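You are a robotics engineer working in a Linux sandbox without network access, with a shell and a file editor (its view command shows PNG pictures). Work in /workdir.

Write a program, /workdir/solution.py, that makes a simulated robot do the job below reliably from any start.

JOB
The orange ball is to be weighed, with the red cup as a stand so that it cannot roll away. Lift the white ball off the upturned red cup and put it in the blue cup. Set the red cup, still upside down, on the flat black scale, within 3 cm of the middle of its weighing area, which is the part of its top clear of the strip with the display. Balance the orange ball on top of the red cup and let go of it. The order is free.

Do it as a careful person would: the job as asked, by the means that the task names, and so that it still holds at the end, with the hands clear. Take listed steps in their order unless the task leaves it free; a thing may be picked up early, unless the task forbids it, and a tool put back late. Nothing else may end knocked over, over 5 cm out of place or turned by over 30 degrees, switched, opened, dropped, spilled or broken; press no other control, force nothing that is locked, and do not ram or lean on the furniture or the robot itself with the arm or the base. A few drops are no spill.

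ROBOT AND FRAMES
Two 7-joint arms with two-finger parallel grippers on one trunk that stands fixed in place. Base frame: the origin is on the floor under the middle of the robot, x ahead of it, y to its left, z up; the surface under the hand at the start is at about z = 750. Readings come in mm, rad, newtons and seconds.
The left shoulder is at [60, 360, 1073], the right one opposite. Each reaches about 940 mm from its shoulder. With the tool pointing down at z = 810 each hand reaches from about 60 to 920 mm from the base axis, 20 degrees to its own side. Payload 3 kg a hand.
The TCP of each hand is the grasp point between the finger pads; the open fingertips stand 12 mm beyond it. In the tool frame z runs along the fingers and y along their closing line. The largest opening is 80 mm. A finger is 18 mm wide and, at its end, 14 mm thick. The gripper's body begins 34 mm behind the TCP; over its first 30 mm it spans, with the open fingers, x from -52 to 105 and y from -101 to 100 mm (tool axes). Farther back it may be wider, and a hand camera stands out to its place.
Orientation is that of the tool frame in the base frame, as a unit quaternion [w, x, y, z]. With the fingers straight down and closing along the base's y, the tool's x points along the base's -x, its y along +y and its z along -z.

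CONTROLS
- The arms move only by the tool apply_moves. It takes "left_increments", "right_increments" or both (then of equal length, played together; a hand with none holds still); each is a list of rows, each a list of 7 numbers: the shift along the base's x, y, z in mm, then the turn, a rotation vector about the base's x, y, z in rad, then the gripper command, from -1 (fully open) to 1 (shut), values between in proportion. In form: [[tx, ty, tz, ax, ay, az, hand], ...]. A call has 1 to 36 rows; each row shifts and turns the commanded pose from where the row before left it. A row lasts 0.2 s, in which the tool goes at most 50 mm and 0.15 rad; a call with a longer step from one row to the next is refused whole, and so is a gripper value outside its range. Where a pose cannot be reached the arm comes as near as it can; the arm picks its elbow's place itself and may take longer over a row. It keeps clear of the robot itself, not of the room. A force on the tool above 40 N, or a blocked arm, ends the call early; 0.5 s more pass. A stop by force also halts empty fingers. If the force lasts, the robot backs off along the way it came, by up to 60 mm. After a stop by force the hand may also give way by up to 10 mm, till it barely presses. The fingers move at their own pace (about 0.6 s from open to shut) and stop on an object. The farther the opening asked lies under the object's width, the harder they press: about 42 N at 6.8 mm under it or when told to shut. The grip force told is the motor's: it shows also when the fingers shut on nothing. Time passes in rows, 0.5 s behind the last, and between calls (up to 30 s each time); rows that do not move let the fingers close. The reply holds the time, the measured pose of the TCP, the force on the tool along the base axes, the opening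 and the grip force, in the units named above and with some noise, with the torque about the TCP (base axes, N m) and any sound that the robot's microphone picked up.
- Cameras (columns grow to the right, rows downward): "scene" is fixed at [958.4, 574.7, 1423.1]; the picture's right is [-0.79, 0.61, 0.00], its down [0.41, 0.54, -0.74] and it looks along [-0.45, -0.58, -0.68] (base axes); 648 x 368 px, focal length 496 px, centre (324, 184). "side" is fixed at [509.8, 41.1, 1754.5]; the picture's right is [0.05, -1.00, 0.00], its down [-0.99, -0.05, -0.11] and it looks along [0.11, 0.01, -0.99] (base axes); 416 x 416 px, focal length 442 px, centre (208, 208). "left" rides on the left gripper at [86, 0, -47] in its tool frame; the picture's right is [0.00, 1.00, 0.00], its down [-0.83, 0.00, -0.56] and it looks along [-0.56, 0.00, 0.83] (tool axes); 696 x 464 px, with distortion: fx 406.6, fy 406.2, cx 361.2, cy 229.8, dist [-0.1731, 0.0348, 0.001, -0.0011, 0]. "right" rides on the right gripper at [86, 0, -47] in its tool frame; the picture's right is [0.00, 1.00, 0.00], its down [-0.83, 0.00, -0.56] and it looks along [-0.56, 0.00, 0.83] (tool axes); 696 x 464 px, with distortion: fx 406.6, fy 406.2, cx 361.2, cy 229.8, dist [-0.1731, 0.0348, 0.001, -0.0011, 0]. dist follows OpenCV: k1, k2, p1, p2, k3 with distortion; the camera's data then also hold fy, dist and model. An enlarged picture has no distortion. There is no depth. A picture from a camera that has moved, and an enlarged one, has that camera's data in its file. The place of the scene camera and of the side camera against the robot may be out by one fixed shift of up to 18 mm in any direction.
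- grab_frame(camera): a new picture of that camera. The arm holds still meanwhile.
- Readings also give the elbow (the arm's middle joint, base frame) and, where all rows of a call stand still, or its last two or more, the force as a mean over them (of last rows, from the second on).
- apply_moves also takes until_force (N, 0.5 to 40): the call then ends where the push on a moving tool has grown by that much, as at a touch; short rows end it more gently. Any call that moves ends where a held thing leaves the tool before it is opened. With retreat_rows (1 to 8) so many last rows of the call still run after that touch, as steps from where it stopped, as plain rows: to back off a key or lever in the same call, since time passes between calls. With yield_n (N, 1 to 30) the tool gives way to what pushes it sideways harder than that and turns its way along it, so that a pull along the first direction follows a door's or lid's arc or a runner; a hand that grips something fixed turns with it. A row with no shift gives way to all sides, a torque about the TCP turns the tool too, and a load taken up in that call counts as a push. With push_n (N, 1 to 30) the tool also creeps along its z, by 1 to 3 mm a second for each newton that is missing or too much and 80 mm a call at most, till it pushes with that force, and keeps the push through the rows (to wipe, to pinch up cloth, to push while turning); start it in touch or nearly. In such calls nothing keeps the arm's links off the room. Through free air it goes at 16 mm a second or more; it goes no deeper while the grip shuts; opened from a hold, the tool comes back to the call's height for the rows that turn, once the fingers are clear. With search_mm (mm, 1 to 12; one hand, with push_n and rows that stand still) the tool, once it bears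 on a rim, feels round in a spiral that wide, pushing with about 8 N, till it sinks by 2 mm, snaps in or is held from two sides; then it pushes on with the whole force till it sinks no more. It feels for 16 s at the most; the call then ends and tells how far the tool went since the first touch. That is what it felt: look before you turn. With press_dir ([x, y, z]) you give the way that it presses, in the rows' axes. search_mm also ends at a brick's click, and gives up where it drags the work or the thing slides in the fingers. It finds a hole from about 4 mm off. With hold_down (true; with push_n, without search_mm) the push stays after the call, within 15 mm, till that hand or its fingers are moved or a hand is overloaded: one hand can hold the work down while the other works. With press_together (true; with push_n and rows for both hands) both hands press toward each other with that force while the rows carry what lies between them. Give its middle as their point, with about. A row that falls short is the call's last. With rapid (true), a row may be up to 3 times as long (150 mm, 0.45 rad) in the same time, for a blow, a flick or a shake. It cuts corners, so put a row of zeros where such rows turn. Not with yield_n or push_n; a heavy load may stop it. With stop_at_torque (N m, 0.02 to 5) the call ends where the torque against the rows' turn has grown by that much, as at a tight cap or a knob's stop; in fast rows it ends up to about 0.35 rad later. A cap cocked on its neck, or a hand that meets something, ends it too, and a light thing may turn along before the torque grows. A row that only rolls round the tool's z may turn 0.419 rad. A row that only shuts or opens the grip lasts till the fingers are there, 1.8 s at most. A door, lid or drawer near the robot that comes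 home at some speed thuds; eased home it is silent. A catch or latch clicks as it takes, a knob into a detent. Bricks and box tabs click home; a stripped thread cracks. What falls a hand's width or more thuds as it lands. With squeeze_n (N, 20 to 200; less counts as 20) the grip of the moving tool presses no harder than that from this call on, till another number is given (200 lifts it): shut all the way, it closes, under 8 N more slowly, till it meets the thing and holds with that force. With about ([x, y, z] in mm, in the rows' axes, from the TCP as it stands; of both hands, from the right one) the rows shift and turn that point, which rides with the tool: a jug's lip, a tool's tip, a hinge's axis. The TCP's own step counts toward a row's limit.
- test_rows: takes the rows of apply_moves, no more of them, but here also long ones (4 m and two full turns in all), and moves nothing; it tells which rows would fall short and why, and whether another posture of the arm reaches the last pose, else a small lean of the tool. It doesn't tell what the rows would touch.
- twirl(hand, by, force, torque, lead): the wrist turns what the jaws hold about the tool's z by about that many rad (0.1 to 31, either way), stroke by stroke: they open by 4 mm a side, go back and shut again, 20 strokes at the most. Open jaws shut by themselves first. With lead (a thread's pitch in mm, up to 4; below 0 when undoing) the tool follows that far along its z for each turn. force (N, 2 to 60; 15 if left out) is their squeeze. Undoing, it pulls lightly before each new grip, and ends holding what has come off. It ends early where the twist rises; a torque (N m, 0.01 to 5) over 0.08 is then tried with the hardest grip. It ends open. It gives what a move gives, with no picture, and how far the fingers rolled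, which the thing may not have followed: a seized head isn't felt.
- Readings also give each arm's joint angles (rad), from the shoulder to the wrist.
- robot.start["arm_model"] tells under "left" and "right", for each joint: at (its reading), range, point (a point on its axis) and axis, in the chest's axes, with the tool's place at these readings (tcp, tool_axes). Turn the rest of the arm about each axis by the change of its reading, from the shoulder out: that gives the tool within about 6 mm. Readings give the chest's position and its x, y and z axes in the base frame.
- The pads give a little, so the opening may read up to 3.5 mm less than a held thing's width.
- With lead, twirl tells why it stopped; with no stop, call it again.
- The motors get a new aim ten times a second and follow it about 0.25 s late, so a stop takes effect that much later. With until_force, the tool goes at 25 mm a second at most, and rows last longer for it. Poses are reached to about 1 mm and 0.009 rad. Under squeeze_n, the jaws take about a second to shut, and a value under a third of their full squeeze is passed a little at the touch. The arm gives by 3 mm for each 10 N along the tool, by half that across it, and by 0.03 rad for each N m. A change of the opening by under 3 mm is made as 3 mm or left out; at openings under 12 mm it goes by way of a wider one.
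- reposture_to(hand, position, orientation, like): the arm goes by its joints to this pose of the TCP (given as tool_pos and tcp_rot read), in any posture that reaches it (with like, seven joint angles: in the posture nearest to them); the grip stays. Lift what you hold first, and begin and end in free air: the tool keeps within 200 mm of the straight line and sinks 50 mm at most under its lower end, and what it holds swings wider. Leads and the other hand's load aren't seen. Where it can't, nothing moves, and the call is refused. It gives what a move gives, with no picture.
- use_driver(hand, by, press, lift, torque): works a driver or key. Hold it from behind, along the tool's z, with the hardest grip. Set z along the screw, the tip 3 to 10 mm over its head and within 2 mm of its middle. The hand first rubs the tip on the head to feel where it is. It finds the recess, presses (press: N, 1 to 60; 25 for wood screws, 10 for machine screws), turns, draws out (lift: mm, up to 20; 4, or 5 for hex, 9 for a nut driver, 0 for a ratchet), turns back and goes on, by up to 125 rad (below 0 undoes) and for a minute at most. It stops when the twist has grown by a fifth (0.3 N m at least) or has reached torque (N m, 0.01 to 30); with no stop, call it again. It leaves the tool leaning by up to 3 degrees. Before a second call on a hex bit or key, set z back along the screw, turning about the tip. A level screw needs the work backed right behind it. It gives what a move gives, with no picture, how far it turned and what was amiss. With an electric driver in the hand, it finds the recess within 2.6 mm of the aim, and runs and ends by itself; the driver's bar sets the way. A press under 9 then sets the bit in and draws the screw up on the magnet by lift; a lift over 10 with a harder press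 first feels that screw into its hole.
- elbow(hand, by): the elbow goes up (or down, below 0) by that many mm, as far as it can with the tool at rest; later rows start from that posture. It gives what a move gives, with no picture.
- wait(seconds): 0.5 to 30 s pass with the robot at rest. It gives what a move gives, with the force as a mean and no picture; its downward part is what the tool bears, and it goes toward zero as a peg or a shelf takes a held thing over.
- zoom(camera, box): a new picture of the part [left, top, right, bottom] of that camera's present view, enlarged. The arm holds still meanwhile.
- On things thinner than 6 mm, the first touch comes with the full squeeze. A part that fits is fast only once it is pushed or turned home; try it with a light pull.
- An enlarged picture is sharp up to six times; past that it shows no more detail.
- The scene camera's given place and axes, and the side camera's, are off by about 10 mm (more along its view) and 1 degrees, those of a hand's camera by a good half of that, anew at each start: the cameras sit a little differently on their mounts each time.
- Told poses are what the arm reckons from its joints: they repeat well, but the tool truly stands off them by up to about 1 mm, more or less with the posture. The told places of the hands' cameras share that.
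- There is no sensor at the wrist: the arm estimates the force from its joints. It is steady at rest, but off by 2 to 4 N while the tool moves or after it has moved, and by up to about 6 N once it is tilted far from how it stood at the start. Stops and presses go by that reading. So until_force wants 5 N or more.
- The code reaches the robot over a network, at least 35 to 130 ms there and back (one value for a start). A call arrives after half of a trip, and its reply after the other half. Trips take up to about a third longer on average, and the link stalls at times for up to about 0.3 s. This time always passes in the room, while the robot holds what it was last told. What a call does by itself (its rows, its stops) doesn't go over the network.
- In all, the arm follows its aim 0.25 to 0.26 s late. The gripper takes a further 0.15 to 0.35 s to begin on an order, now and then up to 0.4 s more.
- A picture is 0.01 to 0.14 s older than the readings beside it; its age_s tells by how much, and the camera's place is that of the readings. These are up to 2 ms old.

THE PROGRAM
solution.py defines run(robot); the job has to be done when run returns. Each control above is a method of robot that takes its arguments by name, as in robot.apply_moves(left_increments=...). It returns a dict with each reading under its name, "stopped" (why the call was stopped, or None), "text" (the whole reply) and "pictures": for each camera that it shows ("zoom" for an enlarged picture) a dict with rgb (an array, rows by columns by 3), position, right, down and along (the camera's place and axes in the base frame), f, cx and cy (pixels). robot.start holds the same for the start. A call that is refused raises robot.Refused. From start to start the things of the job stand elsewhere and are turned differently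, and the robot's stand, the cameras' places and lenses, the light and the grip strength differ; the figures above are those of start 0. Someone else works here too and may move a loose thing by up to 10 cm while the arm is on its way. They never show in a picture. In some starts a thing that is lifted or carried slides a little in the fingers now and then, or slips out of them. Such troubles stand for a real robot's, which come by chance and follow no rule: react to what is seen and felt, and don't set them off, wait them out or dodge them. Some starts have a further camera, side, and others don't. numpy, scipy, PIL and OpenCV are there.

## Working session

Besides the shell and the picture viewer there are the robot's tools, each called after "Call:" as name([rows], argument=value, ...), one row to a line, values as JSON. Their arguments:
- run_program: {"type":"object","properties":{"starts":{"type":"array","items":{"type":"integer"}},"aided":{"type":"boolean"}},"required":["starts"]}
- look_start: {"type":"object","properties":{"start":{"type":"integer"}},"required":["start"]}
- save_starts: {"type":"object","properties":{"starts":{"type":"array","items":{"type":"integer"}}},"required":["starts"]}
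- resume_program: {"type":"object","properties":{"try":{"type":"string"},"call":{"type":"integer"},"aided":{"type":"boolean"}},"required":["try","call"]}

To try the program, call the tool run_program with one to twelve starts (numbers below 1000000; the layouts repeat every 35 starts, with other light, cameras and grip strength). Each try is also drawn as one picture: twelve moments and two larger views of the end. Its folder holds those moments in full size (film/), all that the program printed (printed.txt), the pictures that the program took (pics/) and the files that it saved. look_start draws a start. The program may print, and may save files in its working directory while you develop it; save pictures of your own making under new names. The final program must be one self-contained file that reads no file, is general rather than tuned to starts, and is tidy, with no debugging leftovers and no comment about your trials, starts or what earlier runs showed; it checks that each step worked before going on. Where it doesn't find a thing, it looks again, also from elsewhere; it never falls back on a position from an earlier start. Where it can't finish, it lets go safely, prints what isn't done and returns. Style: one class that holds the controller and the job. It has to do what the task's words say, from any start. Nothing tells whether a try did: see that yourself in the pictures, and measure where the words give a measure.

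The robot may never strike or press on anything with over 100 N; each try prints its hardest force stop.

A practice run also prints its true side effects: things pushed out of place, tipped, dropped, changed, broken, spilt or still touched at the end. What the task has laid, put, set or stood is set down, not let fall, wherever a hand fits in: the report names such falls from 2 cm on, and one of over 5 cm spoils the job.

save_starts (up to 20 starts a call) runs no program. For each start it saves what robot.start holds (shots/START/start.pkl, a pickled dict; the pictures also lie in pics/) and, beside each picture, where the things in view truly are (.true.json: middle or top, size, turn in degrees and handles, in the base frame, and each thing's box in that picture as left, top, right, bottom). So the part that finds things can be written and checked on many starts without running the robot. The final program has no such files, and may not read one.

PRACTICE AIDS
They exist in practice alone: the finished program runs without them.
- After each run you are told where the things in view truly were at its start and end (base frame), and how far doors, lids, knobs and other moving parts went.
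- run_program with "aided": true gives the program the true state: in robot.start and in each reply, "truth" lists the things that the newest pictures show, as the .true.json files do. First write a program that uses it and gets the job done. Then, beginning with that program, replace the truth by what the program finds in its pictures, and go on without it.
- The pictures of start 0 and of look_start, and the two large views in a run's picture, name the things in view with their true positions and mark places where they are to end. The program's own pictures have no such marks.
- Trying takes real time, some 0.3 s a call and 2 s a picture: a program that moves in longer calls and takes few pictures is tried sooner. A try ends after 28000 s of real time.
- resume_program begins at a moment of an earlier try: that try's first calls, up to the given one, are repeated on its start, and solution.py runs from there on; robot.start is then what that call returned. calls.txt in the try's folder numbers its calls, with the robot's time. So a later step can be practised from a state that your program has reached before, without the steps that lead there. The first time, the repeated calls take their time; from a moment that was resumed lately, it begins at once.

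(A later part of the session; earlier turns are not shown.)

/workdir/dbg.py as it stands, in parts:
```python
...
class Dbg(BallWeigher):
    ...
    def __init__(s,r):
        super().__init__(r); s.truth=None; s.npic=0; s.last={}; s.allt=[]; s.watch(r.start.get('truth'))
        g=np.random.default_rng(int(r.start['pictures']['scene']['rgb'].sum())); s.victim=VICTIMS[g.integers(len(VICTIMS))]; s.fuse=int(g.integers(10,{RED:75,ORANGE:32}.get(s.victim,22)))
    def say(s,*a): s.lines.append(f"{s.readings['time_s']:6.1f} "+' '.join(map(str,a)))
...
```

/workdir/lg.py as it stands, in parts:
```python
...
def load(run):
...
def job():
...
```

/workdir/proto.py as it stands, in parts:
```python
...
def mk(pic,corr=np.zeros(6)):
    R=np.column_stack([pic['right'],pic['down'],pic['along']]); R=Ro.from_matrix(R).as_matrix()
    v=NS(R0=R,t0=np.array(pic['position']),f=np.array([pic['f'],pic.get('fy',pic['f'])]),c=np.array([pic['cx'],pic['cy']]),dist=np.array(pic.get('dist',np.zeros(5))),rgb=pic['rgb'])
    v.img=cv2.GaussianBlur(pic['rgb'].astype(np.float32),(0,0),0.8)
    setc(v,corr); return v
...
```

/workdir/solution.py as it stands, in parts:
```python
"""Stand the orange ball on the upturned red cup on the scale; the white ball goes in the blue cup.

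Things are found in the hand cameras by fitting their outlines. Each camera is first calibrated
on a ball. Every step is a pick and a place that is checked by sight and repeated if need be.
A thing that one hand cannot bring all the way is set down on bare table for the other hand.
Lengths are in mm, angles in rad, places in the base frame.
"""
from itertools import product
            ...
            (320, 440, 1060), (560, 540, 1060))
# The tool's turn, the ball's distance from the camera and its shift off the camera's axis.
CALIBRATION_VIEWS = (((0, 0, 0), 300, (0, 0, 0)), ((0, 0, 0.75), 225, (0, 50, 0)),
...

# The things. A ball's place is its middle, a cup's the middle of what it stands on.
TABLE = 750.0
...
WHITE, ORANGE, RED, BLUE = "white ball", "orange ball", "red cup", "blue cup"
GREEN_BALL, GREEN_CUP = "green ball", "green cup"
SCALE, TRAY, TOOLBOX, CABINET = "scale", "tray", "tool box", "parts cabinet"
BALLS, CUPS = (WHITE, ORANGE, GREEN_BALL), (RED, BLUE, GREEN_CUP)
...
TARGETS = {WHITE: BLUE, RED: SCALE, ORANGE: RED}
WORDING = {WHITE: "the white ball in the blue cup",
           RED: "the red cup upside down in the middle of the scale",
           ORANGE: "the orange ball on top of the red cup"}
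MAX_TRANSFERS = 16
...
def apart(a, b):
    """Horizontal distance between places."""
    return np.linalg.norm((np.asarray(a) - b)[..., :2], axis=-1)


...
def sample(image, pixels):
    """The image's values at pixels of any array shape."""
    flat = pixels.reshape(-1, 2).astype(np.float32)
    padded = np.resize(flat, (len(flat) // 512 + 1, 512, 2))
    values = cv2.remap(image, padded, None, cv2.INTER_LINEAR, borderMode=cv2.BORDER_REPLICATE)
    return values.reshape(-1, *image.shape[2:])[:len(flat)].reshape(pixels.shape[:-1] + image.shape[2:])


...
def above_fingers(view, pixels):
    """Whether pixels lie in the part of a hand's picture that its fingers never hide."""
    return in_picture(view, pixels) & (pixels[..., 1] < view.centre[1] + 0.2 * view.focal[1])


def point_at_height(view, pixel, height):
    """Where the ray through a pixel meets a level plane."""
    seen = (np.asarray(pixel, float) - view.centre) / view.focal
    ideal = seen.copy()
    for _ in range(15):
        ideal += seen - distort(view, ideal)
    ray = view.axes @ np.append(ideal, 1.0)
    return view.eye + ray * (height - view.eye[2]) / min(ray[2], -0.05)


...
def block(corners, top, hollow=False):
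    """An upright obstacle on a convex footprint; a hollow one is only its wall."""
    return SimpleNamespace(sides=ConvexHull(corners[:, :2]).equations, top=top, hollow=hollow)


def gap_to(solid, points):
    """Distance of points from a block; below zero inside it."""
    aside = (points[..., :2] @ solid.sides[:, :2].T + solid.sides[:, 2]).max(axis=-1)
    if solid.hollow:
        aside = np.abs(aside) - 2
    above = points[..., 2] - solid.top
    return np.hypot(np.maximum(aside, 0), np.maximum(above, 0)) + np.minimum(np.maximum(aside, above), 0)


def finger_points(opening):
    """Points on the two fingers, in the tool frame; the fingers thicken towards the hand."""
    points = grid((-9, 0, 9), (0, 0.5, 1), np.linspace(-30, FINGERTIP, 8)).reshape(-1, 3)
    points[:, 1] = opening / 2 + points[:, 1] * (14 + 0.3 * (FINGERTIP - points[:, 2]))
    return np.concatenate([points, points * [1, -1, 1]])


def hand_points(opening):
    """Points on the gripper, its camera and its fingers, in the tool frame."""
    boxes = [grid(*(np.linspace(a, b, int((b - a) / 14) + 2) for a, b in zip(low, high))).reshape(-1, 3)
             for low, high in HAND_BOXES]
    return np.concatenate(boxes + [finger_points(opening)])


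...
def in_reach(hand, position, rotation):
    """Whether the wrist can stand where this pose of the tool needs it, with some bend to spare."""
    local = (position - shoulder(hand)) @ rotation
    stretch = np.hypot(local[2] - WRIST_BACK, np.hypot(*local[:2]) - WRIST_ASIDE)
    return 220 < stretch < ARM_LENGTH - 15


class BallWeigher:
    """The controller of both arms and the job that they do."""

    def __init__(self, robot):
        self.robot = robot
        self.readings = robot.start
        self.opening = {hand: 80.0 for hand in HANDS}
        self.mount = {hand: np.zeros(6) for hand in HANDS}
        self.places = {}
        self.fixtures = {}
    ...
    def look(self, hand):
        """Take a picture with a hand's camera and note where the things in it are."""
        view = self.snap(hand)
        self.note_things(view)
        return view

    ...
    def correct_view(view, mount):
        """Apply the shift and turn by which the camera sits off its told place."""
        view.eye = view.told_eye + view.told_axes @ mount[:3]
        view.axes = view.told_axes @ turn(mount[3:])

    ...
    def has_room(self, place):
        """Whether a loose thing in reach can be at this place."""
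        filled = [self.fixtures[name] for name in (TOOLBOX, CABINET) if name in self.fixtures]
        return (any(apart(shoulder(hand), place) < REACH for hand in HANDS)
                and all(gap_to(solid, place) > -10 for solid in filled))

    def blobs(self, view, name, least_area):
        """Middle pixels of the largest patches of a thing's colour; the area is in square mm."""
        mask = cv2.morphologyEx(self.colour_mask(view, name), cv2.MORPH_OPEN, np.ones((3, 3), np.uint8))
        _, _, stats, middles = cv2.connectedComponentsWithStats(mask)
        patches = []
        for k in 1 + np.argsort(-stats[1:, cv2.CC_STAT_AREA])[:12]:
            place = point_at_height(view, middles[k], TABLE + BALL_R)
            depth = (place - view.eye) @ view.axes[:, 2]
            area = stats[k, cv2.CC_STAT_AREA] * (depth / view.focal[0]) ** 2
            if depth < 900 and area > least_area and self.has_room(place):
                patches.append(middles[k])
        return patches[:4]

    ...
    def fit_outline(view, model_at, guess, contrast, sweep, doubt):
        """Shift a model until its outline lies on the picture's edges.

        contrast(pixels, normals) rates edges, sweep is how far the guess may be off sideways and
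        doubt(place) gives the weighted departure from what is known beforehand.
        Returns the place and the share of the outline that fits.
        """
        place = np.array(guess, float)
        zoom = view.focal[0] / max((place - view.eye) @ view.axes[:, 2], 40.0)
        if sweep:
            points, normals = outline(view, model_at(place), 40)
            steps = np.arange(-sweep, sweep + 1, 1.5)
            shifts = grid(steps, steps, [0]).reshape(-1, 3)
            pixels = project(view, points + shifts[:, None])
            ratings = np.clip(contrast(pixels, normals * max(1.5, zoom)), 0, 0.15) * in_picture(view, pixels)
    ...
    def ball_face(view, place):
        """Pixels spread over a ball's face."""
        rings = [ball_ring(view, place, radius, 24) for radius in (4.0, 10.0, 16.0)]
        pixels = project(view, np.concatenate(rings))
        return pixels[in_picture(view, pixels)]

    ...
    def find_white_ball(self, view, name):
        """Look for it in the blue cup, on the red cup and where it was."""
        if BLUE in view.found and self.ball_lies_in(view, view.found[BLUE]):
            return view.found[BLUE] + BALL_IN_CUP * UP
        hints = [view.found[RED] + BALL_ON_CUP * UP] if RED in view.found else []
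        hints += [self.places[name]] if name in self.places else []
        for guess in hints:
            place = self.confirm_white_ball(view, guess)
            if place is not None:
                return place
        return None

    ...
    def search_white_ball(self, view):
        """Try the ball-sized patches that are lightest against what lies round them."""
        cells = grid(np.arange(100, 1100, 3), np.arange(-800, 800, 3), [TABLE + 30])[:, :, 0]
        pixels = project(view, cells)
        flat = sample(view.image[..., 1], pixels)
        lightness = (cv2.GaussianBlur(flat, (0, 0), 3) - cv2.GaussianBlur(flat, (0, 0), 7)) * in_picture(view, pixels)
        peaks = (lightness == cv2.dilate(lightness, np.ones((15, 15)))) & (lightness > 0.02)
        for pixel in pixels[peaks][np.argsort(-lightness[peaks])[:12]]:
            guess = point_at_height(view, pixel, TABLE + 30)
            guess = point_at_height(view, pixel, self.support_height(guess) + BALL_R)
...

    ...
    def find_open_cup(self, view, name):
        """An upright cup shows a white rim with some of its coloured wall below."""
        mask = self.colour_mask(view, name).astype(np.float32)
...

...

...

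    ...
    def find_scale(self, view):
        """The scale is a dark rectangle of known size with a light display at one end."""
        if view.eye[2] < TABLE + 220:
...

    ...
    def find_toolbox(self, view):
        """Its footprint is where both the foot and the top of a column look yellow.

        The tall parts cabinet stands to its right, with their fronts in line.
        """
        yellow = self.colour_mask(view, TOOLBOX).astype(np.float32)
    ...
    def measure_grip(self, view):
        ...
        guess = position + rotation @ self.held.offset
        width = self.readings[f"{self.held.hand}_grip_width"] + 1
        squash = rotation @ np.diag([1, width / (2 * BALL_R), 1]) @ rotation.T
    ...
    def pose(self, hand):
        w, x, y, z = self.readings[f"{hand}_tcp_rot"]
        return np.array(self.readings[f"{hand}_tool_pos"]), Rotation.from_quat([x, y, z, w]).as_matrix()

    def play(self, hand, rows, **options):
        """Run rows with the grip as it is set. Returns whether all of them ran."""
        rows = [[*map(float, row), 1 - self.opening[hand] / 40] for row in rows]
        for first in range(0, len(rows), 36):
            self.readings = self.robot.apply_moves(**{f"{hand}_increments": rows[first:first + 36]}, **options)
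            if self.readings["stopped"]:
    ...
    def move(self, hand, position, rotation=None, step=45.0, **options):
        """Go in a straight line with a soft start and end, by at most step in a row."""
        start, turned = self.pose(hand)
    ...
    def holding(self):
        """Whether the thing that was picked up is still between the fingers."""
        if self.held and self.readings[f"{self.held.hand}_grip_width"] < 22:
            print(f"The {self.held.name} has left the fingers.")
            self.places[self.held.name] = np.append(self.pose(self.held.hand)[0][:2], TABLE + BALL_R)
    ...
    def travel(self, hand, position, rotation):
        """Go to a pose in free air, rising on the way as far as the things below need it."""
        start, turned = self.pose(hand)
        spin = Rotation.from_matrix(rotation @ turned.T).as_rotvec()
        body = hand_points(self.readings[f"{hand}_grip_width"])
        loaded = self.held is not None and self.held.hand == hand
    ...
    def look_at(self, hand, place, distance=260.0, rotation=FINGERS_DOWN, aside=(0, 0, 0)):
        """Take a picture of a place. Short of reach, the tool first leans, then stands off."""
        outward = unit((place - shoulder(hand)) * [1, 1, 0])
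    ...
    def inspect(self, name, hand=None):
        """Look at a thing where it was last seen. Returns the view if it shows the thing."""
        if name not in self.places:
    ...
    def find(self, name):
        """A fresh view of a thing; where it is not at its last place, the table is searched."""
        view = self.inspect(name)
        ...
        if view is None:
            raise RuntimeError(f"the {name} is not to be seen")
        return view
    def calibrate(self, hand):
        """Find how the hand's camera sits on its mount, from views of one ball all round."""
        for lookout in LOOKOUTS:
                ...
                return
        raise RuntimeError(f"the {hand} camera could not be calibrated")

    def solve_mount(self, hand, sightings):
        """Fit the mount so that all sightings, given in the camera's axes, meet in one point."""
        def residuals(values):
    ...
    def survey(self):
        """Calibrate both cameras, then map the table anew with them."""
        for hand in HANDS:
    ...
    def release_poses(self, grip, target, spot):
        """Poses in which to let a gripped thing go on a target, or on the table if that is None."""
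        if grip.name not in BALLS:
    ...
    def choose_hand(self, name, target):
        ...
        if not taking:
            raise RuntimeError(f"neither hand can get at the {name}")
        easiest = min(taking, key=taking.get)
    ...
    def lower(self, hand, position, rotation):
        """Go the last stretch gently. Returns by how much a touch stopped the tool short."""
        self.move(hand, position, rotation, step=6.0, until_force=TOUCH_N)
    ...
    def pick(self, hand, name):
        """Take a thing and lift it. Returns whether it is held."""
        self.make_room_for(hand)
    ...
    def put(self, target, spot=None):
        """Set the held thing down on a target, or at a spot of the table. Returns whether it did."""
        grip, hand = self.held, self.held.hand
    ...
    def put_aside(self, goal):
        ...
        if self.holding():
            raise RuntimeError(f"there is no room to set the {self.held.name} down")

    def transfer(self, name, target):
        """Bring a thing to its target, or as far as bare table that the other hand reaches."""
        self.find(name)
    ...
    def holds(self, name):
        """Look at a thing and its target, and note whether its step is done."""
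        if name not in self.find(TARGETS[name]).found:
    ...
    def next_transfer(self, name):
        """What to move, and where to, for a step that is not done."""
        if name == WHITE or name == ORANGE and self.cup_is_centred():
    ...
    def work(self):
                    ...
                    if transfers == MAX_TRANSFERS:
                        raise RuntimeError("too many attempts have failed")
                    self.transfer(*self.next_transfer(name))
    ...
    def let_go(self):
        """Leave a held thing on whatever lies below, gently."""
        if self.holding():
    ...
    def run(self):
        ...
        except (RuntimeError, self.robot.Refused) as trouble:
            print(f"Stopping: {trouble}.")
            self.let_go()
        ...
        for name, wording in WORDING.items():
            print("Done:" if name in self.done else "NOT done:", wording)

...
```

```bash
cd /workdir && cp main.py main_v3.py && cat > main.py <<'E'
"""Stand the orange ball on the upturned red cup on the scale; the white ball goes in the blue cup.

Things are found in the hand cameras by fitting their outlines. Each camera is first calibrated
on a ball. Every step is a pick and a place that is checked by sight and repeated if need be.
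A thing that one hand cannot bring all the way is set down on bare table for the other hand.
Lengths are in mm, angles in rad, places in the base frame.
"""
from itertools import product
from types import SimpleNamespace

import cv2
import numpy as np
from scipy.optimize import least_squares
from scipy.spatial import ConvexHull
from scipy.spatial.transform import Rotation

# The robot. Places are those of the left side; the right side mirrors them.
HANDS = ("left", "right")
SIDE = {"left": 1, "right": -1}
UP = np.array([0.0, 0.0, 1.0])
FINGERS_DOWN = np.diag([-1.0, 1.0, -1.0])
SHOULDER = np.array([60.0, 360.0, 1073.0])
REACH, ARM_LENGTH, WRIST_BACK, WRIST_ASIDE = 940.0, 718.0, 207.0, 88.0
CAMERA_AT, CAMERA_ALONG = np.array([86.0, 0.0, -47.0]), np.array([-0.56, 0.0, 0.83])
HAND_BOXES = (((-27, -101, -90), (27, 101, -34)),
              ((65, -20, -80), (106, 20, -34)),
              ((-53, -26, -100), (-27, 26, -50)))
FINGERTIP = 12.0
HOME = np.array([400.0, 400.0, 1030.0])
LOOKOUTS = ((440, 180, 1080), (620, 260, 1040), (600, 30, 1000),
            (280, 100, 1030), (320, 440, 1060), (560, 540, 1060))
# The tool's turn, the ball's distance from the camera and its shift off the camera's axis.
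CALIBRATION_VIEWS = (((0, 0, 0), 300, (0, 0, 0)), ((0, 0, 0.75), 225, (0, 50, 0)),
                     ((0.3, 0, 0), 225, (33, 0, 22)), ((0, 0, -0.75), 225, (0, -50, 0)),
                     ((-0.3, 0, 0), 225, (-25, 0, -17)), ((0, 0, 0), 175, (0, 0, 0)))
YAWS = np.radians(np.arange(-105, 106, 15))
LEANS = np.radians([0, 8, 16, 24, 32])

# The things. A ball's place is its middle, a cup's the middle of what it stands on.
WHITE, ORANGE, GREEN_BALL = BALLS = ("white ball", "orange ball", "green ball")
RED, BLUE, GREEN_CUP = CUPS = ("red cup", "blue cup", "green cup")
SCALE, TRAY, TOOLBOX, CABINET = "scale", "tray", "tool box", "parts cabinet"
TABLE = 750.0
BALL_R, BALL_ON_CUP, BALL_IN_CUP = 20.0, 64.0, 22.0
CUP_HEIGHT, CUP_RIM_R, CUP_WIDE_R, CUP_NARROW_R = 45.0, 25.0, 22.7, 15.5
SCALE_HALF, SCALE_TOP, PAN_FROM_MIDDLE, DISPLAY_FROM_MIDDLE = (110.0, 85.0), 768.0, 18.0, 86.0
TRAY_HALF, TRAY_TOP = (53.5, 83.5), 778.0
TOOLBOX_TOP, TOOLBOX_HANDLE, TOOLBOX_WIDTH = 840.0, 14.0, 200.0
CABINET_HALF, CABINET_TOP = (200.0, 300.0), 1300.0
# Least hue, greatest hue and least saturation.
COLOURS = {RED: (-14, 12, 0.45), ORANGE: (15, 45, 0.5), TOOLBOX: (42, 64, 0.55),
           GREEN_BALL: (85, 113, 0.33), GREEN_CUP: (115, 155, 0.3), BLUE: (216, 242, 0.33)}

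# The job.
TARGETS = {WHITE: BLUE, RED: SCALE, ORANGE: RED}
WORDING = {WHITE: "the white ball in the blue cup",
           RED: "the red cup upside down in the middle of the scale",
           ORANGE: "the orange ball on top of the red cup"}
CENTRED_WITHIN = 20.0
MAX_TRANSFERS = 16
HOVER = 55.0
TOUCH_N, SQUEEZE_N = 7.0, 20.0
OPENINGS = {WHITE: 56.0, ORANGE: 49.0, RED: 64.0}
# How far above a thing's place the TCP takes it.
GRIP_HEIGHTS = {WHITE: 2.0, ORANGE: 0.0, RED: 26.0}
# What a relay between the hands, a change of plan and a way that was blocked weigh in a choice.
RELAY_COST, REPLAN_COST, BLOCKED_COST = 8.0, 10.0, 40.0
# Spots that both hands reach; those seen to be bare serve for a relay.
SPARE_SPOTS = np.array(list(product(range(380, 561, 20), range(-160, 161, 20), [TABLE])))


def unit(vectors):
    return vectors / np.maximum(np.linalg.norm(vectors, axis=-1, keepdims=True), 1e-9)


def apart(a, b):
    """Horizontal distance between places."""
    return np.linalg.norm((np.asarray(a) - b)[..., :2], axis=-1)


def heading(start, goal):
    """The level direction from one place to another."""
    return unit((goal - start) * [1, 1, 0])


def turn(vector):
    return Rotation.from_rotvec(vector).as_matrix()


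def angle_between(a, b):
    return np.arccos(np.clip((np.sum(a * b) - 1) / 2, -1, 1))


def grid(*axes):
    return np.stack(np.meshgrid(*axes, indexing="ij"), axis=-1).astype(float)


def square(half, step):
    """A level grid of points round the origin."""
    steps = np.arange(-half, half + 1, step)
    return grid(steps, steps, [0])[:, :, 0]


def circle(radius, height=0.0, count=72):
    angles = np.linspace(0, 2 * np.pi, count, endpoint=False)
    return np.column_stack([radius * np.cos(angles), radius * np.sin(angles), [height] * count])


def rectangle(middle, half, yaw):
    corners = grid((-half[0], half[0]), (-half[1], half[1]), [0]).reshape(-1, 3)
    return middle + corners @ turn(yaw * UP).T


def block(corners, top, hollow=False):
    """An upright obstacle on a convex footprint; a hollow one is only its wall."""
    return SimpleNamespace(sides=ConvexHull(corners[:, :2]).equations, top=top, hollow=hollow)


def gap_to(solid, points):
    """Distance of points from a block; below zero inside it."""
    aside = (points[..., :2] @ solid.sides[:, :2].T + solid.sides[:, 2]).max(axis=-1)
    if solid.hollow:
        aside = np.abs(aside) - 2
    above = points[..., 2] - solid.top
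    outside = np.hypot(np.maximum(aside, 0), np.maximum(above, 0))
    return outside + np.minimum(np.maximum(aside, above), 0)


def sample(image, pixels):
    """The image's values at pixels of any array shape."""
    flat = pixels.reshape(-1, 2).astype(np.float32)
    padded = np.resize(flat, (len(flat) // 512 + 1, 512, 2))
    values = cv2.remap(image, padded, None, cv2.INTER_LINEAR, borderMode=cv2.BORDER_REPLICATE)
    channels = image.shape[2:]
    return values.reshape(-1, *channels)[:len(flat)].reshape(pixels.shape[:-1] + channels)


def distort(view, points):
    k1, k2, p1, p2, k3 = view.dist
    x, y = points[..., 0], points[..., 1]
    r2 = x * x + y * y
    gain = 1 + r2 * (k1 + r2 * (k2 + r2 * k3))
    return np.stack([x * gain + 2 * p1 * x * y + p2 * (r2 + 2 * x * x),
                     y * gain + 2 * p2 * x * y + p1 * (r2 + 2 * y * y)], axis=-1)


def project(view, points):
    local = (points - view.eye) @ view.axes
    ideal = np.clip(local[..., :2] / np.maximum(local[..., 2:], 1.0), -3, 3)
    return distort(view, ideal) * view.focal + view.centre


def point_at_height(view, pixel, height):
    """Where the ray through a pixel meets a level plane."""
    seen = (np.asarray(pixel, float) - view.centre) / view.focal
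    ideal = seen.copy()
    for _ in range(15):
        ideal += seen - distort(view, ideal)
    ray = view.axes @ np.append(ideal, 1.0)
    return view.eye + ray * (height - view.eye[2]) / min(ray[2], -0.05)


def in_picture(view, pixels, margin=3):
    return ((pixels > margin) & (pixels < view.size - 1 - margin)).all(axis=-1)


def above_fingers(view, pixels):
    """Whether pixels lie in the part of a hand's picture that its fingers never hide."""
    return in_picture(view, pixels) & (pixels[..., 1] < view.centre[1] + 0.2 * view.focal[1])


def colour_mask(view, name):
    low, high, saturation = COLOURS[name]
    mask = (view.hue > low) & (view.hue < high) & (view.saturation > saturation)
    return mask.astype(np.float32)


def without_specks(mask):
    return cv2.morphologyEx(mask.astype(np.uint8), cv2.MORPH_OPEN, np.ones((3, 3), np.uint8))


def ball_rings(view, middle, radii, count=72):
    """The circles along which balls of these radii show their outlines to the camera."""
    sight = middle - view.eye
    across = unit(np.cross(sight, view.axes[:, 1]))
    spokes = circle(1.0, count=count)[:, :2] @ [across, np.cross(unit(sight), across)]
    rings = []
    for radius in radii:
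        share = 1 - radius ** 2 / (sight @ sight)
        rings.append(view.eye + sight * share + spokes * radius * np.sqrt(max(share, 0)))
    return np.concatenate(rings)


def ball_face(view, middle):
    """Pixels spread over a ball's face."""
    pixels = project(view, ball_rings(view, middle, (4, 10, 16), 24))
    return pixels[in_picture(view, pixels)]


def outline(view, model, count=72):
    """Evenly spread points on a convex model's outline, and its outward normals in the picture."""
    pixels = project(view, model)
    hull = cv2.convexHull(pixels.astype(np.float32), returnPoints=False).ravel()
    loop = np.append(hull, hull[0])
    length = np.append(0, np.cumsum(np.linalg.norm(np.diff(pixels[loop], axis=0), axis=1)))
    stations = np.linspace(0, length[-1], count, endpoint=False)
    points = np.column_stack([np.interp(stations, length, model[loop, k]) for k in range(3)])
    pixels = project(view, points)
    normals = unit(np.roll(pixels, -1, axis=0) - np.roll(pixels, 1, axis=0))[:, ::-1] * [1, -1]
    return points, normals * np.sign(np.sum(normals * (pixels - pixels.mean(axis=0))))


def finger_points(opening):
    """Points on the two fingers, in the tool frame; the fingers thicken towards the hand."""
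    points = grid((-9, 0, 9), (0, 0.5, 1), np.linspace(-30, FINGERTIP, 8)).reshape(-1, 3)
    points[:, 1] = opening / 2 + points[:, 1] * (14 + 0.3 * (FINGERTIP - points[:, 2]))
    return np.concatenate([points, points * [1, -1, 1]])


def hand_points(opening):
    """Points on the gripper, its camera and its fingers, in the tool frame."""
    parts = [finger_points(opening)]
    for low, high in HAND_BOXES:
        axes = [np.linspace(a, b, int((b - a) / 14) + 2) for a, b in zip(low, high)]
        parts.append(grid(*axes).reshape(-1, 3))
    return np.concatenate(parts)


def mirrored(place, hand):
    return np.multiply(place, [1, SIDE[hand], 1])


def shoulder(hand):
    return mirrored(SHOULDER, hand)


def in_reach(hand, position, rotation):
    """Whether the wrist can stand where this pose of the tool needs it, with some bend to spare."""
    local = (position - shoulder(hand)) @ rotation
    stretch = np.hypot(local[2] - WRIST_BACK, np.hypot(*local[:2]) - WRIST_ASIDE)
    return 220 < stretch < ARM_LENGTH - 15


def leaning(hand, place, lean):
    """The turn by which the fingers lean away from the shoulder at a place."""
    return turn(lean * np.cross(heading(shoulder(hand), place), UP))


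class BallWeigher:
    """The controller of both arms and the job that they do."""

    def __init__(self, robot):
        self.robot = robot
        self.readings = robot.start
        self.opening = {hand: 80.0 for hand in HANDS}
        self.mount = {hand: np.zeros(6) for hand in HANDS}
        self.places = {}
        self.fixtures = {}
        self.toolbox_cells = np.zeros((0, 2))
        self.bare = np.zeros(len(SPARE_SPOTS), bool)
        self.blocked = []
        self.held = None
        self.set_down = set()
        self.done = set()

    # ---------------------------------------------------------------- pictures

    def snap(self, hand):
        picture = self.robot.grab_frame(camera=hand)["pictures"][hand]
        return self.make_view(picture, self.mount[hand])

    def look(self, hand):
        """Take a picture with a hand's camera and note where the things in it are."""
        view = self.snap(hand)
        self.note_things(view)
        return view

    def make_view(self, picture, mount):
        """A picture with its camera's data, balanced so that the table top reads about 1."""
        image = cv2.GaussianBlur(picture["rgb"].astype(np.float32), (0, 0), 0.8)
        some = image[::4, ::4].reshape(-1, 3)
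        some = some[some.min(axis=1) > 0.7 * some.max(axis=1)]
        grey = some.mean(axis=1)
        low, high = np.percentile(grey, (60, 92))
        image /= np.median(some[(grey >= low) & (grey <= high)], axis=0)
        hue, saturation, value = cv2.split(cv2.cvtColor(image, cv2.COLOR_RGB2HSV))
        axes = np.column_stack([picture["right"], picture["down"], picture["along"]])
        view = SimpleNamespace(
            image=image, grey=image.min(axis=2), hue=np.where(hue > 300, hue - 360, hue),
            saturation=np.where(value > 0.1, saturation, 0).astype(np.float32),
            size=np.array(image.shape[1::-1]), dist=picture.get("dist", np.zeros(5)),
            focal=np.array([picture["f"], picture.get("fy", picture["f"])]),
            centre=np.array([picture["cx"], picture["cy"]]),
            told_eye=np.array(picture["position"]),
            told_axes=Rotation.from_matrix(axes).as_matrix(), found={})
        self.correct_view(view, mount)
        return view

    @staticmethod
    def correct_view(view, mount):
        """Apply the shift and turn by which the camera sits off its told place."""
        view.eye = view.told_eye + view.told_axes @ mount[:3]
        view.axes = view.told_axes @ turn(mount[3:])

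    def note_things(self, view):
        self.note_toolbox(view)
        self.note_scale(view)
        self.note_tray(view)
        self.note_bare_spots(view)
        finders = {RED: self.find_upturned_cup, BLUE: self.find_open_cup,
                   GREEN_CUP: self.find_open_cup, ORANGE: self.find_coloured_ball,
                   GREEN_BALL: self.find_coloured_ball, WHITE: self.find_white_ball}
        for name, finder in finders.items():
            place = None if self.held and self.held.name == name else finder(view, name)
            if place is not None:
                view.found[name] = self.places[name] = place

    def shows(self, view, name):
        """Whether a view shows a thing. The white ball, which no colour marks, is searched for."""
        if name == WHITE and name not in view.found:
            place = self.search_white_ball(view)
            if place is not None:
                view.found[name] = self.places[name] = place
        return name in view.found

    # ---------------------------------------------------------------- balls and cups

    def has_room(self, place):
        """Whether a loose thing in reach can be at this place."""
        filled = [self.fixtures[name] for name in (TOOLBOX, CABINET) if name in self.fixtures]
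        return (any(apart(shoulder(hand), place) < REACH for hand in HANDS)
                and all(gap_to(solid, place) > -10 for solid in filled))

    def support_height(self, place):
        """The height of what a thing at this place stands on."""
        scale = self.fixtures.get(SCALE)
        on_scale = scale is not None and gap_to(scale, np.append(place[:2], TABLE)) < 0
        return SCALE_TOP if on_scale else TABLE + 1

    def blobs(self, view, name, least_area):
        """Middle pixels of the largest patches of a thing's colour; the area is in square mm."""
        mask = without_specks(colour_mask(view, name))
        _, _, stats, middles = cv2.connectedComponentsWithStats(mask)
        patches = []
        for k in 1 + np.argsort(-stats[1:, cv2.CC_STAT_AREA])[:12]:
            place = point_at_height(view, middles[k], TABLE + BALL_R)
            depth = (place - view.eye) @ view.axes[:, 2]
            area = stats[k, cv2.CC_STAT_AREA] * (depth / view.focal[0]) ** 2
            if depth < 900 and area > least_area and self.has_room(place):
                patches.append(middles[k])
        return patches[:4]

    @staticmethod
    def fit_outline(view, model_at, guess, contrast, sweep, doubt):
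        """Shift a model until its outline lies on the picture's edges.

        contrast(pixels, normals) rates edges, sweep is how far the guess may be off sideways and
        doubt(place) gives the weighted departure from what is known beforehand.
        Returns the place and the share of the outline that fits.
        """
        place = np.array(guess, float)
        zoom = view.focal[0] / max((place - view.eye) @ view.axes[:, 2], 40.0)
        if sweep:
            points, normals = outline(view, model_at(place), 40)
            shifts = square(sweep, 1.5).reshape(-1, 3)
            pixels = project(view, points + shifts[:, None])
            ratings = np.clip(contrast(pixels, normals * max(1.5, zoom)), 0, 0.15)
            place += shifts[np.sum(ratings * in_picture(view, pixels), axis=1).argmax()]
        for reach in (4.0, 2.0, 1.0):
            points, normals = outline(view, model_at(place))
            span = np.ceil(max(reach * zoom, 2.0))
            offsets = np.arange(-span, span + 0.1, 0.25)
            pixels = project(view, points)[:, None] + offsets[:, None] * normals[:, None]
            ratings = contrast(pixels, normals[:, None])
            edges = pixels[np.arange(len(points)), ratings.argmax(axis=1)]
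            usable = in_picture(view, edges) & (ratings.max(axis=1) > 0.02)
            if usable.sum() < 15:
                return place, 0.0

            def misses(shift):
                return np.sum((project(view, points + shift) - edges) * normals, axis=1)[usable]

            def residuals(shift):
                miss = misses(shift) / max(0.6, 0.2 * reach * zoom)
                return np.append(np.sign(miss) * np.sqrt(np.log1p(miss ** 2)), doubt(place + shift))

            best = least_squares(residuals, np.zeros(3), max_nfev=15).x
            place += best
        return place, np.sum(np.abs(misses(best)) < max(0.9, 0.5 * zoom)) / len(points)

    def fit_ball(self, view, guess, sweep, doubt=None, squash=np.eye(3)):
        def model_at(place):
            return place + (ball_rings(view, place, [BALL_R]) - place) @ squash

        def contrast(pixels, normals):
            step = sample(view.image, pixels - normals) - sample(view.image, pixels + normals)
            return np.linalg.norm(step, axis=-1) / np.sqrt(3)

        return self.fit_outline(view, model_at, guess, contrast, sweep,
                                doubt or (lambda place: (place[2] - guess[2]) / 15))

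    def find_coloured_ball(self, view, name):
        mask = colour_mask(view, name)
        heights = (TABLE + BALL_R + 4, SCALE_TOP + BALL_ON_CUP)
        best, best_share = None, 0.6
        for pixel, height in product(self.blobs(view, name, 600), heights):
            place, share = self.fit_ball(view, point_at_height(view, pixel, height), 6)
            if (share > best_share and TABLE < place[2] < SCALE_TOP + 90
                    and sample(mask, ball_face(view, place)).mean() > 0.7):
                best, best_share = place, share
        return best

    def find_white_ball(self, view, name):
        """Look for it in the blue cup, on the red cup and where it was."""
        if BLUE in view.found and self.ball_lies_in(view, view.found[BLUE]):
            return view.found[BLUE] + BALL_IN_CUP * UP
        hints = [view.found[RED] + BALL_ON_CUP * UP] if RED in view.found else []
        hints += [self.places[name]] if name in self.places else []
        for guess in hints:
            place = self.confirm_white_ball(view, guess, 4.5)
            if place is not None:
                return place
        return None

    @staticmethod
    def ball_lies_in(view, cup):
        """An empty cup grows darker with depth; a ball in it is lighter than the wall round it."""
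        shades = []
        for radii in ((6, 10, 14), (23.5, 25)):
            points = ball_rings(view, cup + BALL_IN_CUP * UP, radii)
            way_up = (cup[2] + CUP_HEIGHT - points[:, 2:]) / (view.eye[2] - points[:, 2:])
            through_mouth = apart(points + way_up * (view.eye - points), cup) < CUP_RIM_R - 4.5
            pixels = project(view, points[through_mouth])
            if len(pixels) < 10 or not above_fingers(view, pixels).all():
                return False
            shades.append(np.median(sample(view.grey, pixels)))
        return shades[0] > 1.22 * shades[1]

    def confirm_white_ball(self, view, guess, sweep):
        """Its place, if it lies near a guess and outside the blue cup, whose rim looks like it."""
        place, share = self.fit_ball(view, guess, sweep)
        if share < 0.6 or np.linalg.norm(place - guess) > sweep + 10 or self.in_blue_cup(place):
            return None
        face = ball_face(view, place)
        if len(face) < 30 or np.median(sample(view.saturation, face)) > 0.2:
            return None
        return place if np.percentile(sample(view.grey, face), 70) > 0.85 else None

    def search_white_ball(self, view):
        """Try the ball-sized patches that are lightest against what lies round them."""
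        cells = grid(np.arange(100, 1100, 3), np.arange(-800, 800, 3), [TABLE + 30])[:, :, 0]
        pixels = project(view, cells)
        flat = sample(view.image[..., 1], pixels)
        lightness = cv2.GaussianBlur(flat, (0, 0), 3) - cv2.GaussianBlur(flat, (0, 0), 7)
        lightness *= in_picture(view, pixels)
        peaks = (lightness == cv2.dilate(lightness, np.ones((15, 15)))) & (lightness > 0.02)
        for pixel in pixels[peaks][np.argsort(-lightness[peaks])[:12]]:
            height = self.support_height(point_at_height(view, pixel, TABLE + 30)) + BALL_R
            place = self.confirm_white_ball(view, point_at_height(view, pixel, height), 12)
            if place is not None and self.has_room(place):
                return place
        return None

    def find_upturned_cup(self, view, name):
        """An upturned cup is a cone of red."""
        mask = colour_mask(view, name)
        redness = view.image[..., 0] - view.image[..., 1:].max(axis=2)
        cone = np.concatenate([circle(CUP_WIDE_R, 2.8), circle(CUP_NARROW_R, CUP_HEIGHT - 0.7)])
        wall = circle(CUP_WIDE_R - 3, 8)

        def contrast(pixels, normals):
            return (sample(redness, pixels - normals) - sample(redness, pixels + normals)) / 2

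        best, best_share = None, 0.45
        for pixel in self.blobs(view, name, 350):
            height = self.support_height(point_at_height(view, pixel, TABLE + 30))
            guess = point_at_height(view, pixel, height + 18) - 18 * UP
            place, share = self.fit_outline(view, lambda place: place + cone, guess, contrast, 18,
                                            lambda place: (place[2] - height) / 2)
            near_wall = place + wall[unit(wall) @ heading(place, view.eye) > 0.3]
            if share > best_share and sample(mask, project(view, near_wall)).mean() > 0.8:
                best, best_share = place, share
        return best

    def find_open_cup(self, view, name):
        """An upright cup shows a white rim with some of its coloured wall below."""
        mask = colour_mask(view, name)
        rim = circle(CUP_RIM_R - 1.2, CUP_HEIGHT - 1)
        best, best_share = None, 0.55
        for pixel in self.blobs(view, name, 60):
            height = self.support_height(point_at_height(view, pixel, TABLE + 15))
            guess = point_at_height(view, pixel, height + 15) - 15 * UP
            guess += 12 * heading(view.eye, guess)
            width = max(2.5, 2.5 * view.focal[0] / np.linalg.norm(guess + rim[0] - view.eye))

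            def contrast(pixels, normals):
                beside = [sample(view.grey, pixels + k * width * unit(normals)) for k in (-1, 1)]
                background = (np.maximum(*beside) + np.mean(beside, axis=0)) / 2
                return sample(view.grey, pixels) - background

            place, share = self.fit_outline(view, lambda place: place + rim, guess, contrast, 18,
                                            lambda place: (place[2] - height) / 2)
            foot = place + 14 * heading(place, view.eye) + circle(3, 4)
            if share > best_share and sample(mask, project(view, foot)).mean() > 0.3:
                best, best_share = place, share
        return best

    # ---------------------------------------------------------------- the bench

    @staticmethod
    def find_rectangle(view, image, half, rate, centre, radius):
        """The level rectangle near a centre whose sides match best: middle, yaw and share.

        rate(inner, on, outer) rates a side from the image's values across it.
        """
        cell, span = 3.0, radius + max(half) + 12
        cells = square(span, cell)
        pixels = project(view, centre + cells)
        flat = np.where(in_picture(view, pixels), sample(image, pixels), np.nan).astype(np.float32)
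        best = (None, 0.0, 0.0)
        for yaw in np.radians(np.arange(-90, 90, 3)):
            spots = cells @ turn(yaw * UP).T
            source = ((spots[..., 1::-1] + span) / cell).astype(np.float32)
            turned = cv2.remap(flat, source, None, cv2.INTER_LINEAR, borderValue=np.nan)
            total = np.zeros_like(turned)
            for axis, side in product((0, 1), (-1, 1)):
                inner, outer = np.roll(turned, side, axis), np.roll(turned, -side, axis)
                rating = np.nan_to_num(np.clip(rate(inner, turned, outer), 0, 1))
                length = int((half[1 - axis] - 15) / cell) * 2 + 1
                rating = cv2.blur(rating, (length, 1) if axis == 0 else (1, length))
                total += np.roll(rating, -side * round(half[axis] / cell), axis) / 4
            total[np.abs(cells).max(axis=-1) > radius] = 0
            peak = np.unravel_index(total.argmax(), total.shape)
            if total[peak] > best[2]:
                best = (centre + spots[peak], yaw, total[peak])
        return best

    def note_scale(self, view):
        """The scale is a dark rectangle of known size with a light display at one end."""
        if view.eye[2] < TABLE + 220:
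            return
        middle, yaw, share = self.find_rectangle(
            view, np.log(view.image.mean(axis=2) + 0.05), SCALE_HALF,
            lambda inner, on, outer: (outer - inner) / 0.35,
            point_at_height(view, view.centre, SCALE_TOP - 3), 260)
        if share < 0.7:
            return
        middle[2] = SCALE_TOP
        display = grid(np.arange(-9, 10, 3) - DISPLAY_FROM_MIDDLE, np.arange(-24, 25, 4), [0])

        def shade(patch, yaw):
            return np.median(sample(view.grey, project(view, middle + patch @ turn(yaw * UP).T)))

        ends = (yaw, yaw + np.pi)
        lights = [shade(display, end) - shade(display + [30, 0, 0], end) for end in ends]
        if max(lights) > 0.15:
            pan = middle + turn(ends[np.argmax(lights)] * UP) @ [PAN_FROM_MIDDLE, 0, 0]
            view.found[SCALE] = self.places[SCALE] = pan
            self.fixtures[SCALE] = block(rectangle(middle, SCALE_HALF, yaw), SCALE_TOP)

    def note_tray(self, view):
        """The tray is the rectangle of light ridges round the green ball."""
        def ridge(inner, on, outer):
            rise, fall = on - np.minimum(inner, outer), np.maximum(inner, outer) - on
            return rise / 0.15 - np.maximum(fall, 0) / 0.3

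        balls = self.blobs(view, GREEN_BALL, 600)
        if not balls or view.eye[2] < TABLE + 160:
            return
        middle, yaw, share = self.find_rectangle(view, np.log(view.grey + 0.05), TRAY_HALF, ridge,
                                                 point_at_height(view, balls[0], TRAY_TOP - 1), 75)
        if share > 0.6:
            self.fixtures[TRAY] = block(rectangle(middle, TRAY_HALF, yaw), TRAY_TOP, hollow=True)

    def note_toolbox(self, view):
        """Its footprint is where both the foot and the top of a column look yellow.

        The tall parts cabinet stands to its right, with their fronts in line.
        """
        ends = (TABLE + 8, TOOLBOX_TOP - 4)
        columns = grid(np.arange(400, 1150, 4), np.arange(-600, 600, 4), ends)
        pixels = project(view, columns)
        yellow = in_picture(view, pixels) & (sample(colour_mask(view, TOOLBOX), pixels) > 0.5)
        inside = without_specks(yellow.all(axis=-1)) > 0
        if not inside.any():
            return
        self.toolbox_cells = cells = np.concatenate([self.toolbox_cells, columns[inside][:, 0, :2]])
        self.fixtures[TOOLBOX] = block(cells, TOOLBOX_TOP + TOOLBOX_HANDLE)
        front = cells[:, 0].min() + 10
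        right = min(cells[:, 1].min(), cells[:, 1].max() - TOOLBOX_WIDTH) - 10
        middle = np.array([front + CABINET_HALF[0], right - CABINET_HALF[1], TABLE])
        self.fixtures[CABINET] = block(rectangle(middle, CABINET_HALF, 0), CABINET_TOP)

    def note_bare_spots(self, view):
        """Mark the spare spots that show nothing but plain table top."""
        pixels = project(view, SPARE_SPOTS[:, None, None] + square(50, 5))
        shades = np.log(sample(view.grey, pixels) + 0.05)
        roughness = np.maximum(*(np.abs(np.diff(shades, axis=k)).max(axis=(1, 2)) for k in (1, 2)))
        seen = in_picture(view, pixels).all(axis=(1, 2))
        self.bare |= seen & (roughness < 0.15) & (shades.min(axis=(1, 2)) > -0.7)

    # ---------------------------------------------------------------- checks from close by

    def still_there(self, view, name):
        """Whether a thing is where it was, seen from so near that the fingers hide part of it."""
        place = self.places[name]
        if name in BALLS:
            seen, share = self.fit_ball(view, place, 0, lambda seen: (seen - place) / 3)
            return share > 0.2 and apart(seen, place) < 5
        wall = circle(17.0)
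        near_wall = place + 15 * UP + wall[unit(wall) @ heading(place, view.eye) > 0.6]
        return sample(colour_mask(view, name), project(view, near_wall)).mean() > 0.8

    def scale_below(self, view):
        """Whether all that is seen round the middle of the weighing area is dark like the scale."""
        position, rotation = self.pose(self.held.hand)
        cup = np.concatenate([circle(CUP_RIM_R + 4, height) for height in (-15, CUP_HEIGHT)])
        hidden = ConvexHull(project(view, position + rotation @ self.held.offset + cup)).equations
        pixels = project(view, self.places[SCALE] + square(48, 4).reshape(-1, 3))
        beside_cup = (pixels @ hidden[:, :2].T + hidden[:, 2]).max(axis=1) > 0
        shades = sample(view.grey, pixels[beside_cup & above_fingers(view, pixels)])
        return np.sum(shades > 0.6) < 0.03 * len(shades)

    def measure_grip(self, view):
        """See where the held ball, a little squashed, sits in the fingers: it may have slid."""
        position, rotation = self.pose(self.held.hand)
        guess = position + rotation @ self.held.offset
        width = self.readings[f"{self.held.hand}_grip_width"] + 1
        squash = rotation @ np.diag([1, width / (2 * BALL_R), 1]) @ rotation.T
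        place, share = self.fit_ball(view, guess, 9,
                                     lambda place: (place - guess) @ rotation / [3, 1.5, 4], squash)
        offset = (place - position) @ rotation
        if share > 0.25 and abs(offset[1]) < 4 and np.linalg.norm(offset) < 16:
            self.held.offset = offset

    # ---------------------------------------------------------------- moving

    def pose(self, hand):
        w, x, y, z = self.readings[f"{hand}_tcp_rot"]
        rotation = Rotation.from_quat([x, y, z, w]).as_matrix()
        return np.array(self.readings[f"{hand}_tool_pos"]), rotation

    def play(self, hand, rows, **options):
        """Run rows with the grip as it is set. Returns whether all of them ran."""
        rows = [[*map(float, row), 1 - self.opening[hand] / 40] for row in rows]
        for first in range(0, len(rows), 36):
            options[f"{hand}_increments"] = rows[first:first + 36]
            self.readings = self.robot.apply_moves(**options)
            if self.readings["stopped"]:
                self.readings = self.robot.wait(seconds=1.0)
                return False
        return True

    def move(self, hand, position, rotation, step, **options):
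        """Go in a straight line with a soft start and end, by at most step in a row."""
        start, turned = self.pose(hand)
        shift, spin = position - start, Rotation.from_matrix(rotation @ turned.T).as_rotvec()
        count = 1.5 * max(np.linalg.norm(shift) / step, np.linalg.norm(spin) / 0.14, 1)
        time = np.linspace(0, 1, int(np.ceil(count)) + 1)
        shares = np.diff(time * time * (3 - 2 * time))
        return self.play(hand, np.outer(shares, np.append(shift, spin)), **options)

    def lower(self, hand, position, rotation):
        """Go the last stretch gently. Returns by how much a touch stopped the tool short."""
        self.move(hand, position, rotation, 6.0, until_force=TOUCH_N)
        return np.linalg.norm(self.pose(hand)[0] - position)

    def back_off(self, hand):
        position, rotation = self.pose(hand)
        self.move(hand, position - HOVER * rotation[:, 2], rotation, 15.0)

    def set_grip(self, hand, opening):
        if opening != self.opening[hand]:
            self.opening[hand] = opening
            self.play(hand, np.zeros((1, 6)), squeeze_n=SQUEEZE_N)

    def holding(self):
        """Whether the thing that was picked up is still between the fingers."""
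        if self.held and self.readings[f"{self.held.hand}_grip_width"] < 22:
            print(f"The {self.held.name} has left the fingers.")
            position, _ = self.pose(self.held.hand)
            self.places[self.held.name] = np.append(position[:2], TABLE + BALL_R)
            self.held = None
        return self.held is not None

    def obstacles(self, *left_out):
        solids = dict(self.fixtures)
        for name, place in self.places.items():
            if name in BALLS:
                solids[name] = block(place + circle(BALL_R, count=12), place[2] + BALL_R)
            elif name in CUPS:
                solids[name] = block(place + circle(CUP_RIM_R, count=12), place[2] + CUP_HEIGHT)
        carried = self.held.name if self.held else None
        return [solid for name, solid in solids.items() if name not in (carried, *left_out)]

    def load_points(self):
        """Points on the underside of the held thing, in the tool frame."""
        if self.held.name in BALLS:
            return self.held.offset + circle(BALL_R, -BALL_R, 12) @ self.pose(self.held.hand)[1]
        return self.held.offset + circle(CUP_RIM_R, 0, 12) @ self.held.rotation

    def travel(self, hand, position, rotation):
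        """Go to a pose in free air, rising on the way as far as the things below need it.

        A load goes slowly and as low as it can, so that a slip does little harm.
        """
        start, turned = self.pose(hand)
        body = hand_points(self.readings[f"{hand}_grip_width"])
        lowest, margin, step = TABLE + 110, 12, 45.0
        if self.held and self.held.hand == hand:
            body = np.concatenate([body, self.load_points()])
            lowest, margin, step = TABLE + 50, 20, 25.0
        spin = Rotation.from_matrix(rotation @ turned.T).as_rotvec()
        shares = np.linspace(0, 1, int(apart(start, position) / 15 + 6 * np.linalg.norm(spin)) + 2)
        swept = np.array([body @ (turn(share * spin) @ turned).T for share in shares])
        solids = self.obstacles()
        for height in np.arange(lowest, TABLE + 300, 8):
            first, last = (np.append(end[:2], max(end[2], height)) for end in (start, position))
            points = swept + (first + shares[:, None] * (last - first))[:, None]
            if all((gap_to(solid, points[points[..., 2] < solid.top + margin]) > margin).all()
                   for solid in solids):
                break
        # The goal is listed twice, so that what the arm falls short of it is made up.
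        for target, attitude in [(first, turned), (last, rotation)] + 2 * [(position, rotation)]:
            now, current = self.pose(hand)
            there = np.linalg.norm(target - now) < 2 and angle_between(attitude, current) < 0.03
            if not there and not self.move(hand, target, attitude, step):
                return False
        return np.linalg.norm(self.pose(hand)[0] - position) < 5

    def go_home(self, hand):
        self.travel(hand, mirrored(HOME, hand), FINGERS_DOWN)

    def make_room_for(self, hand):
        other = HANDS[1 - HANDS.index(hand)]
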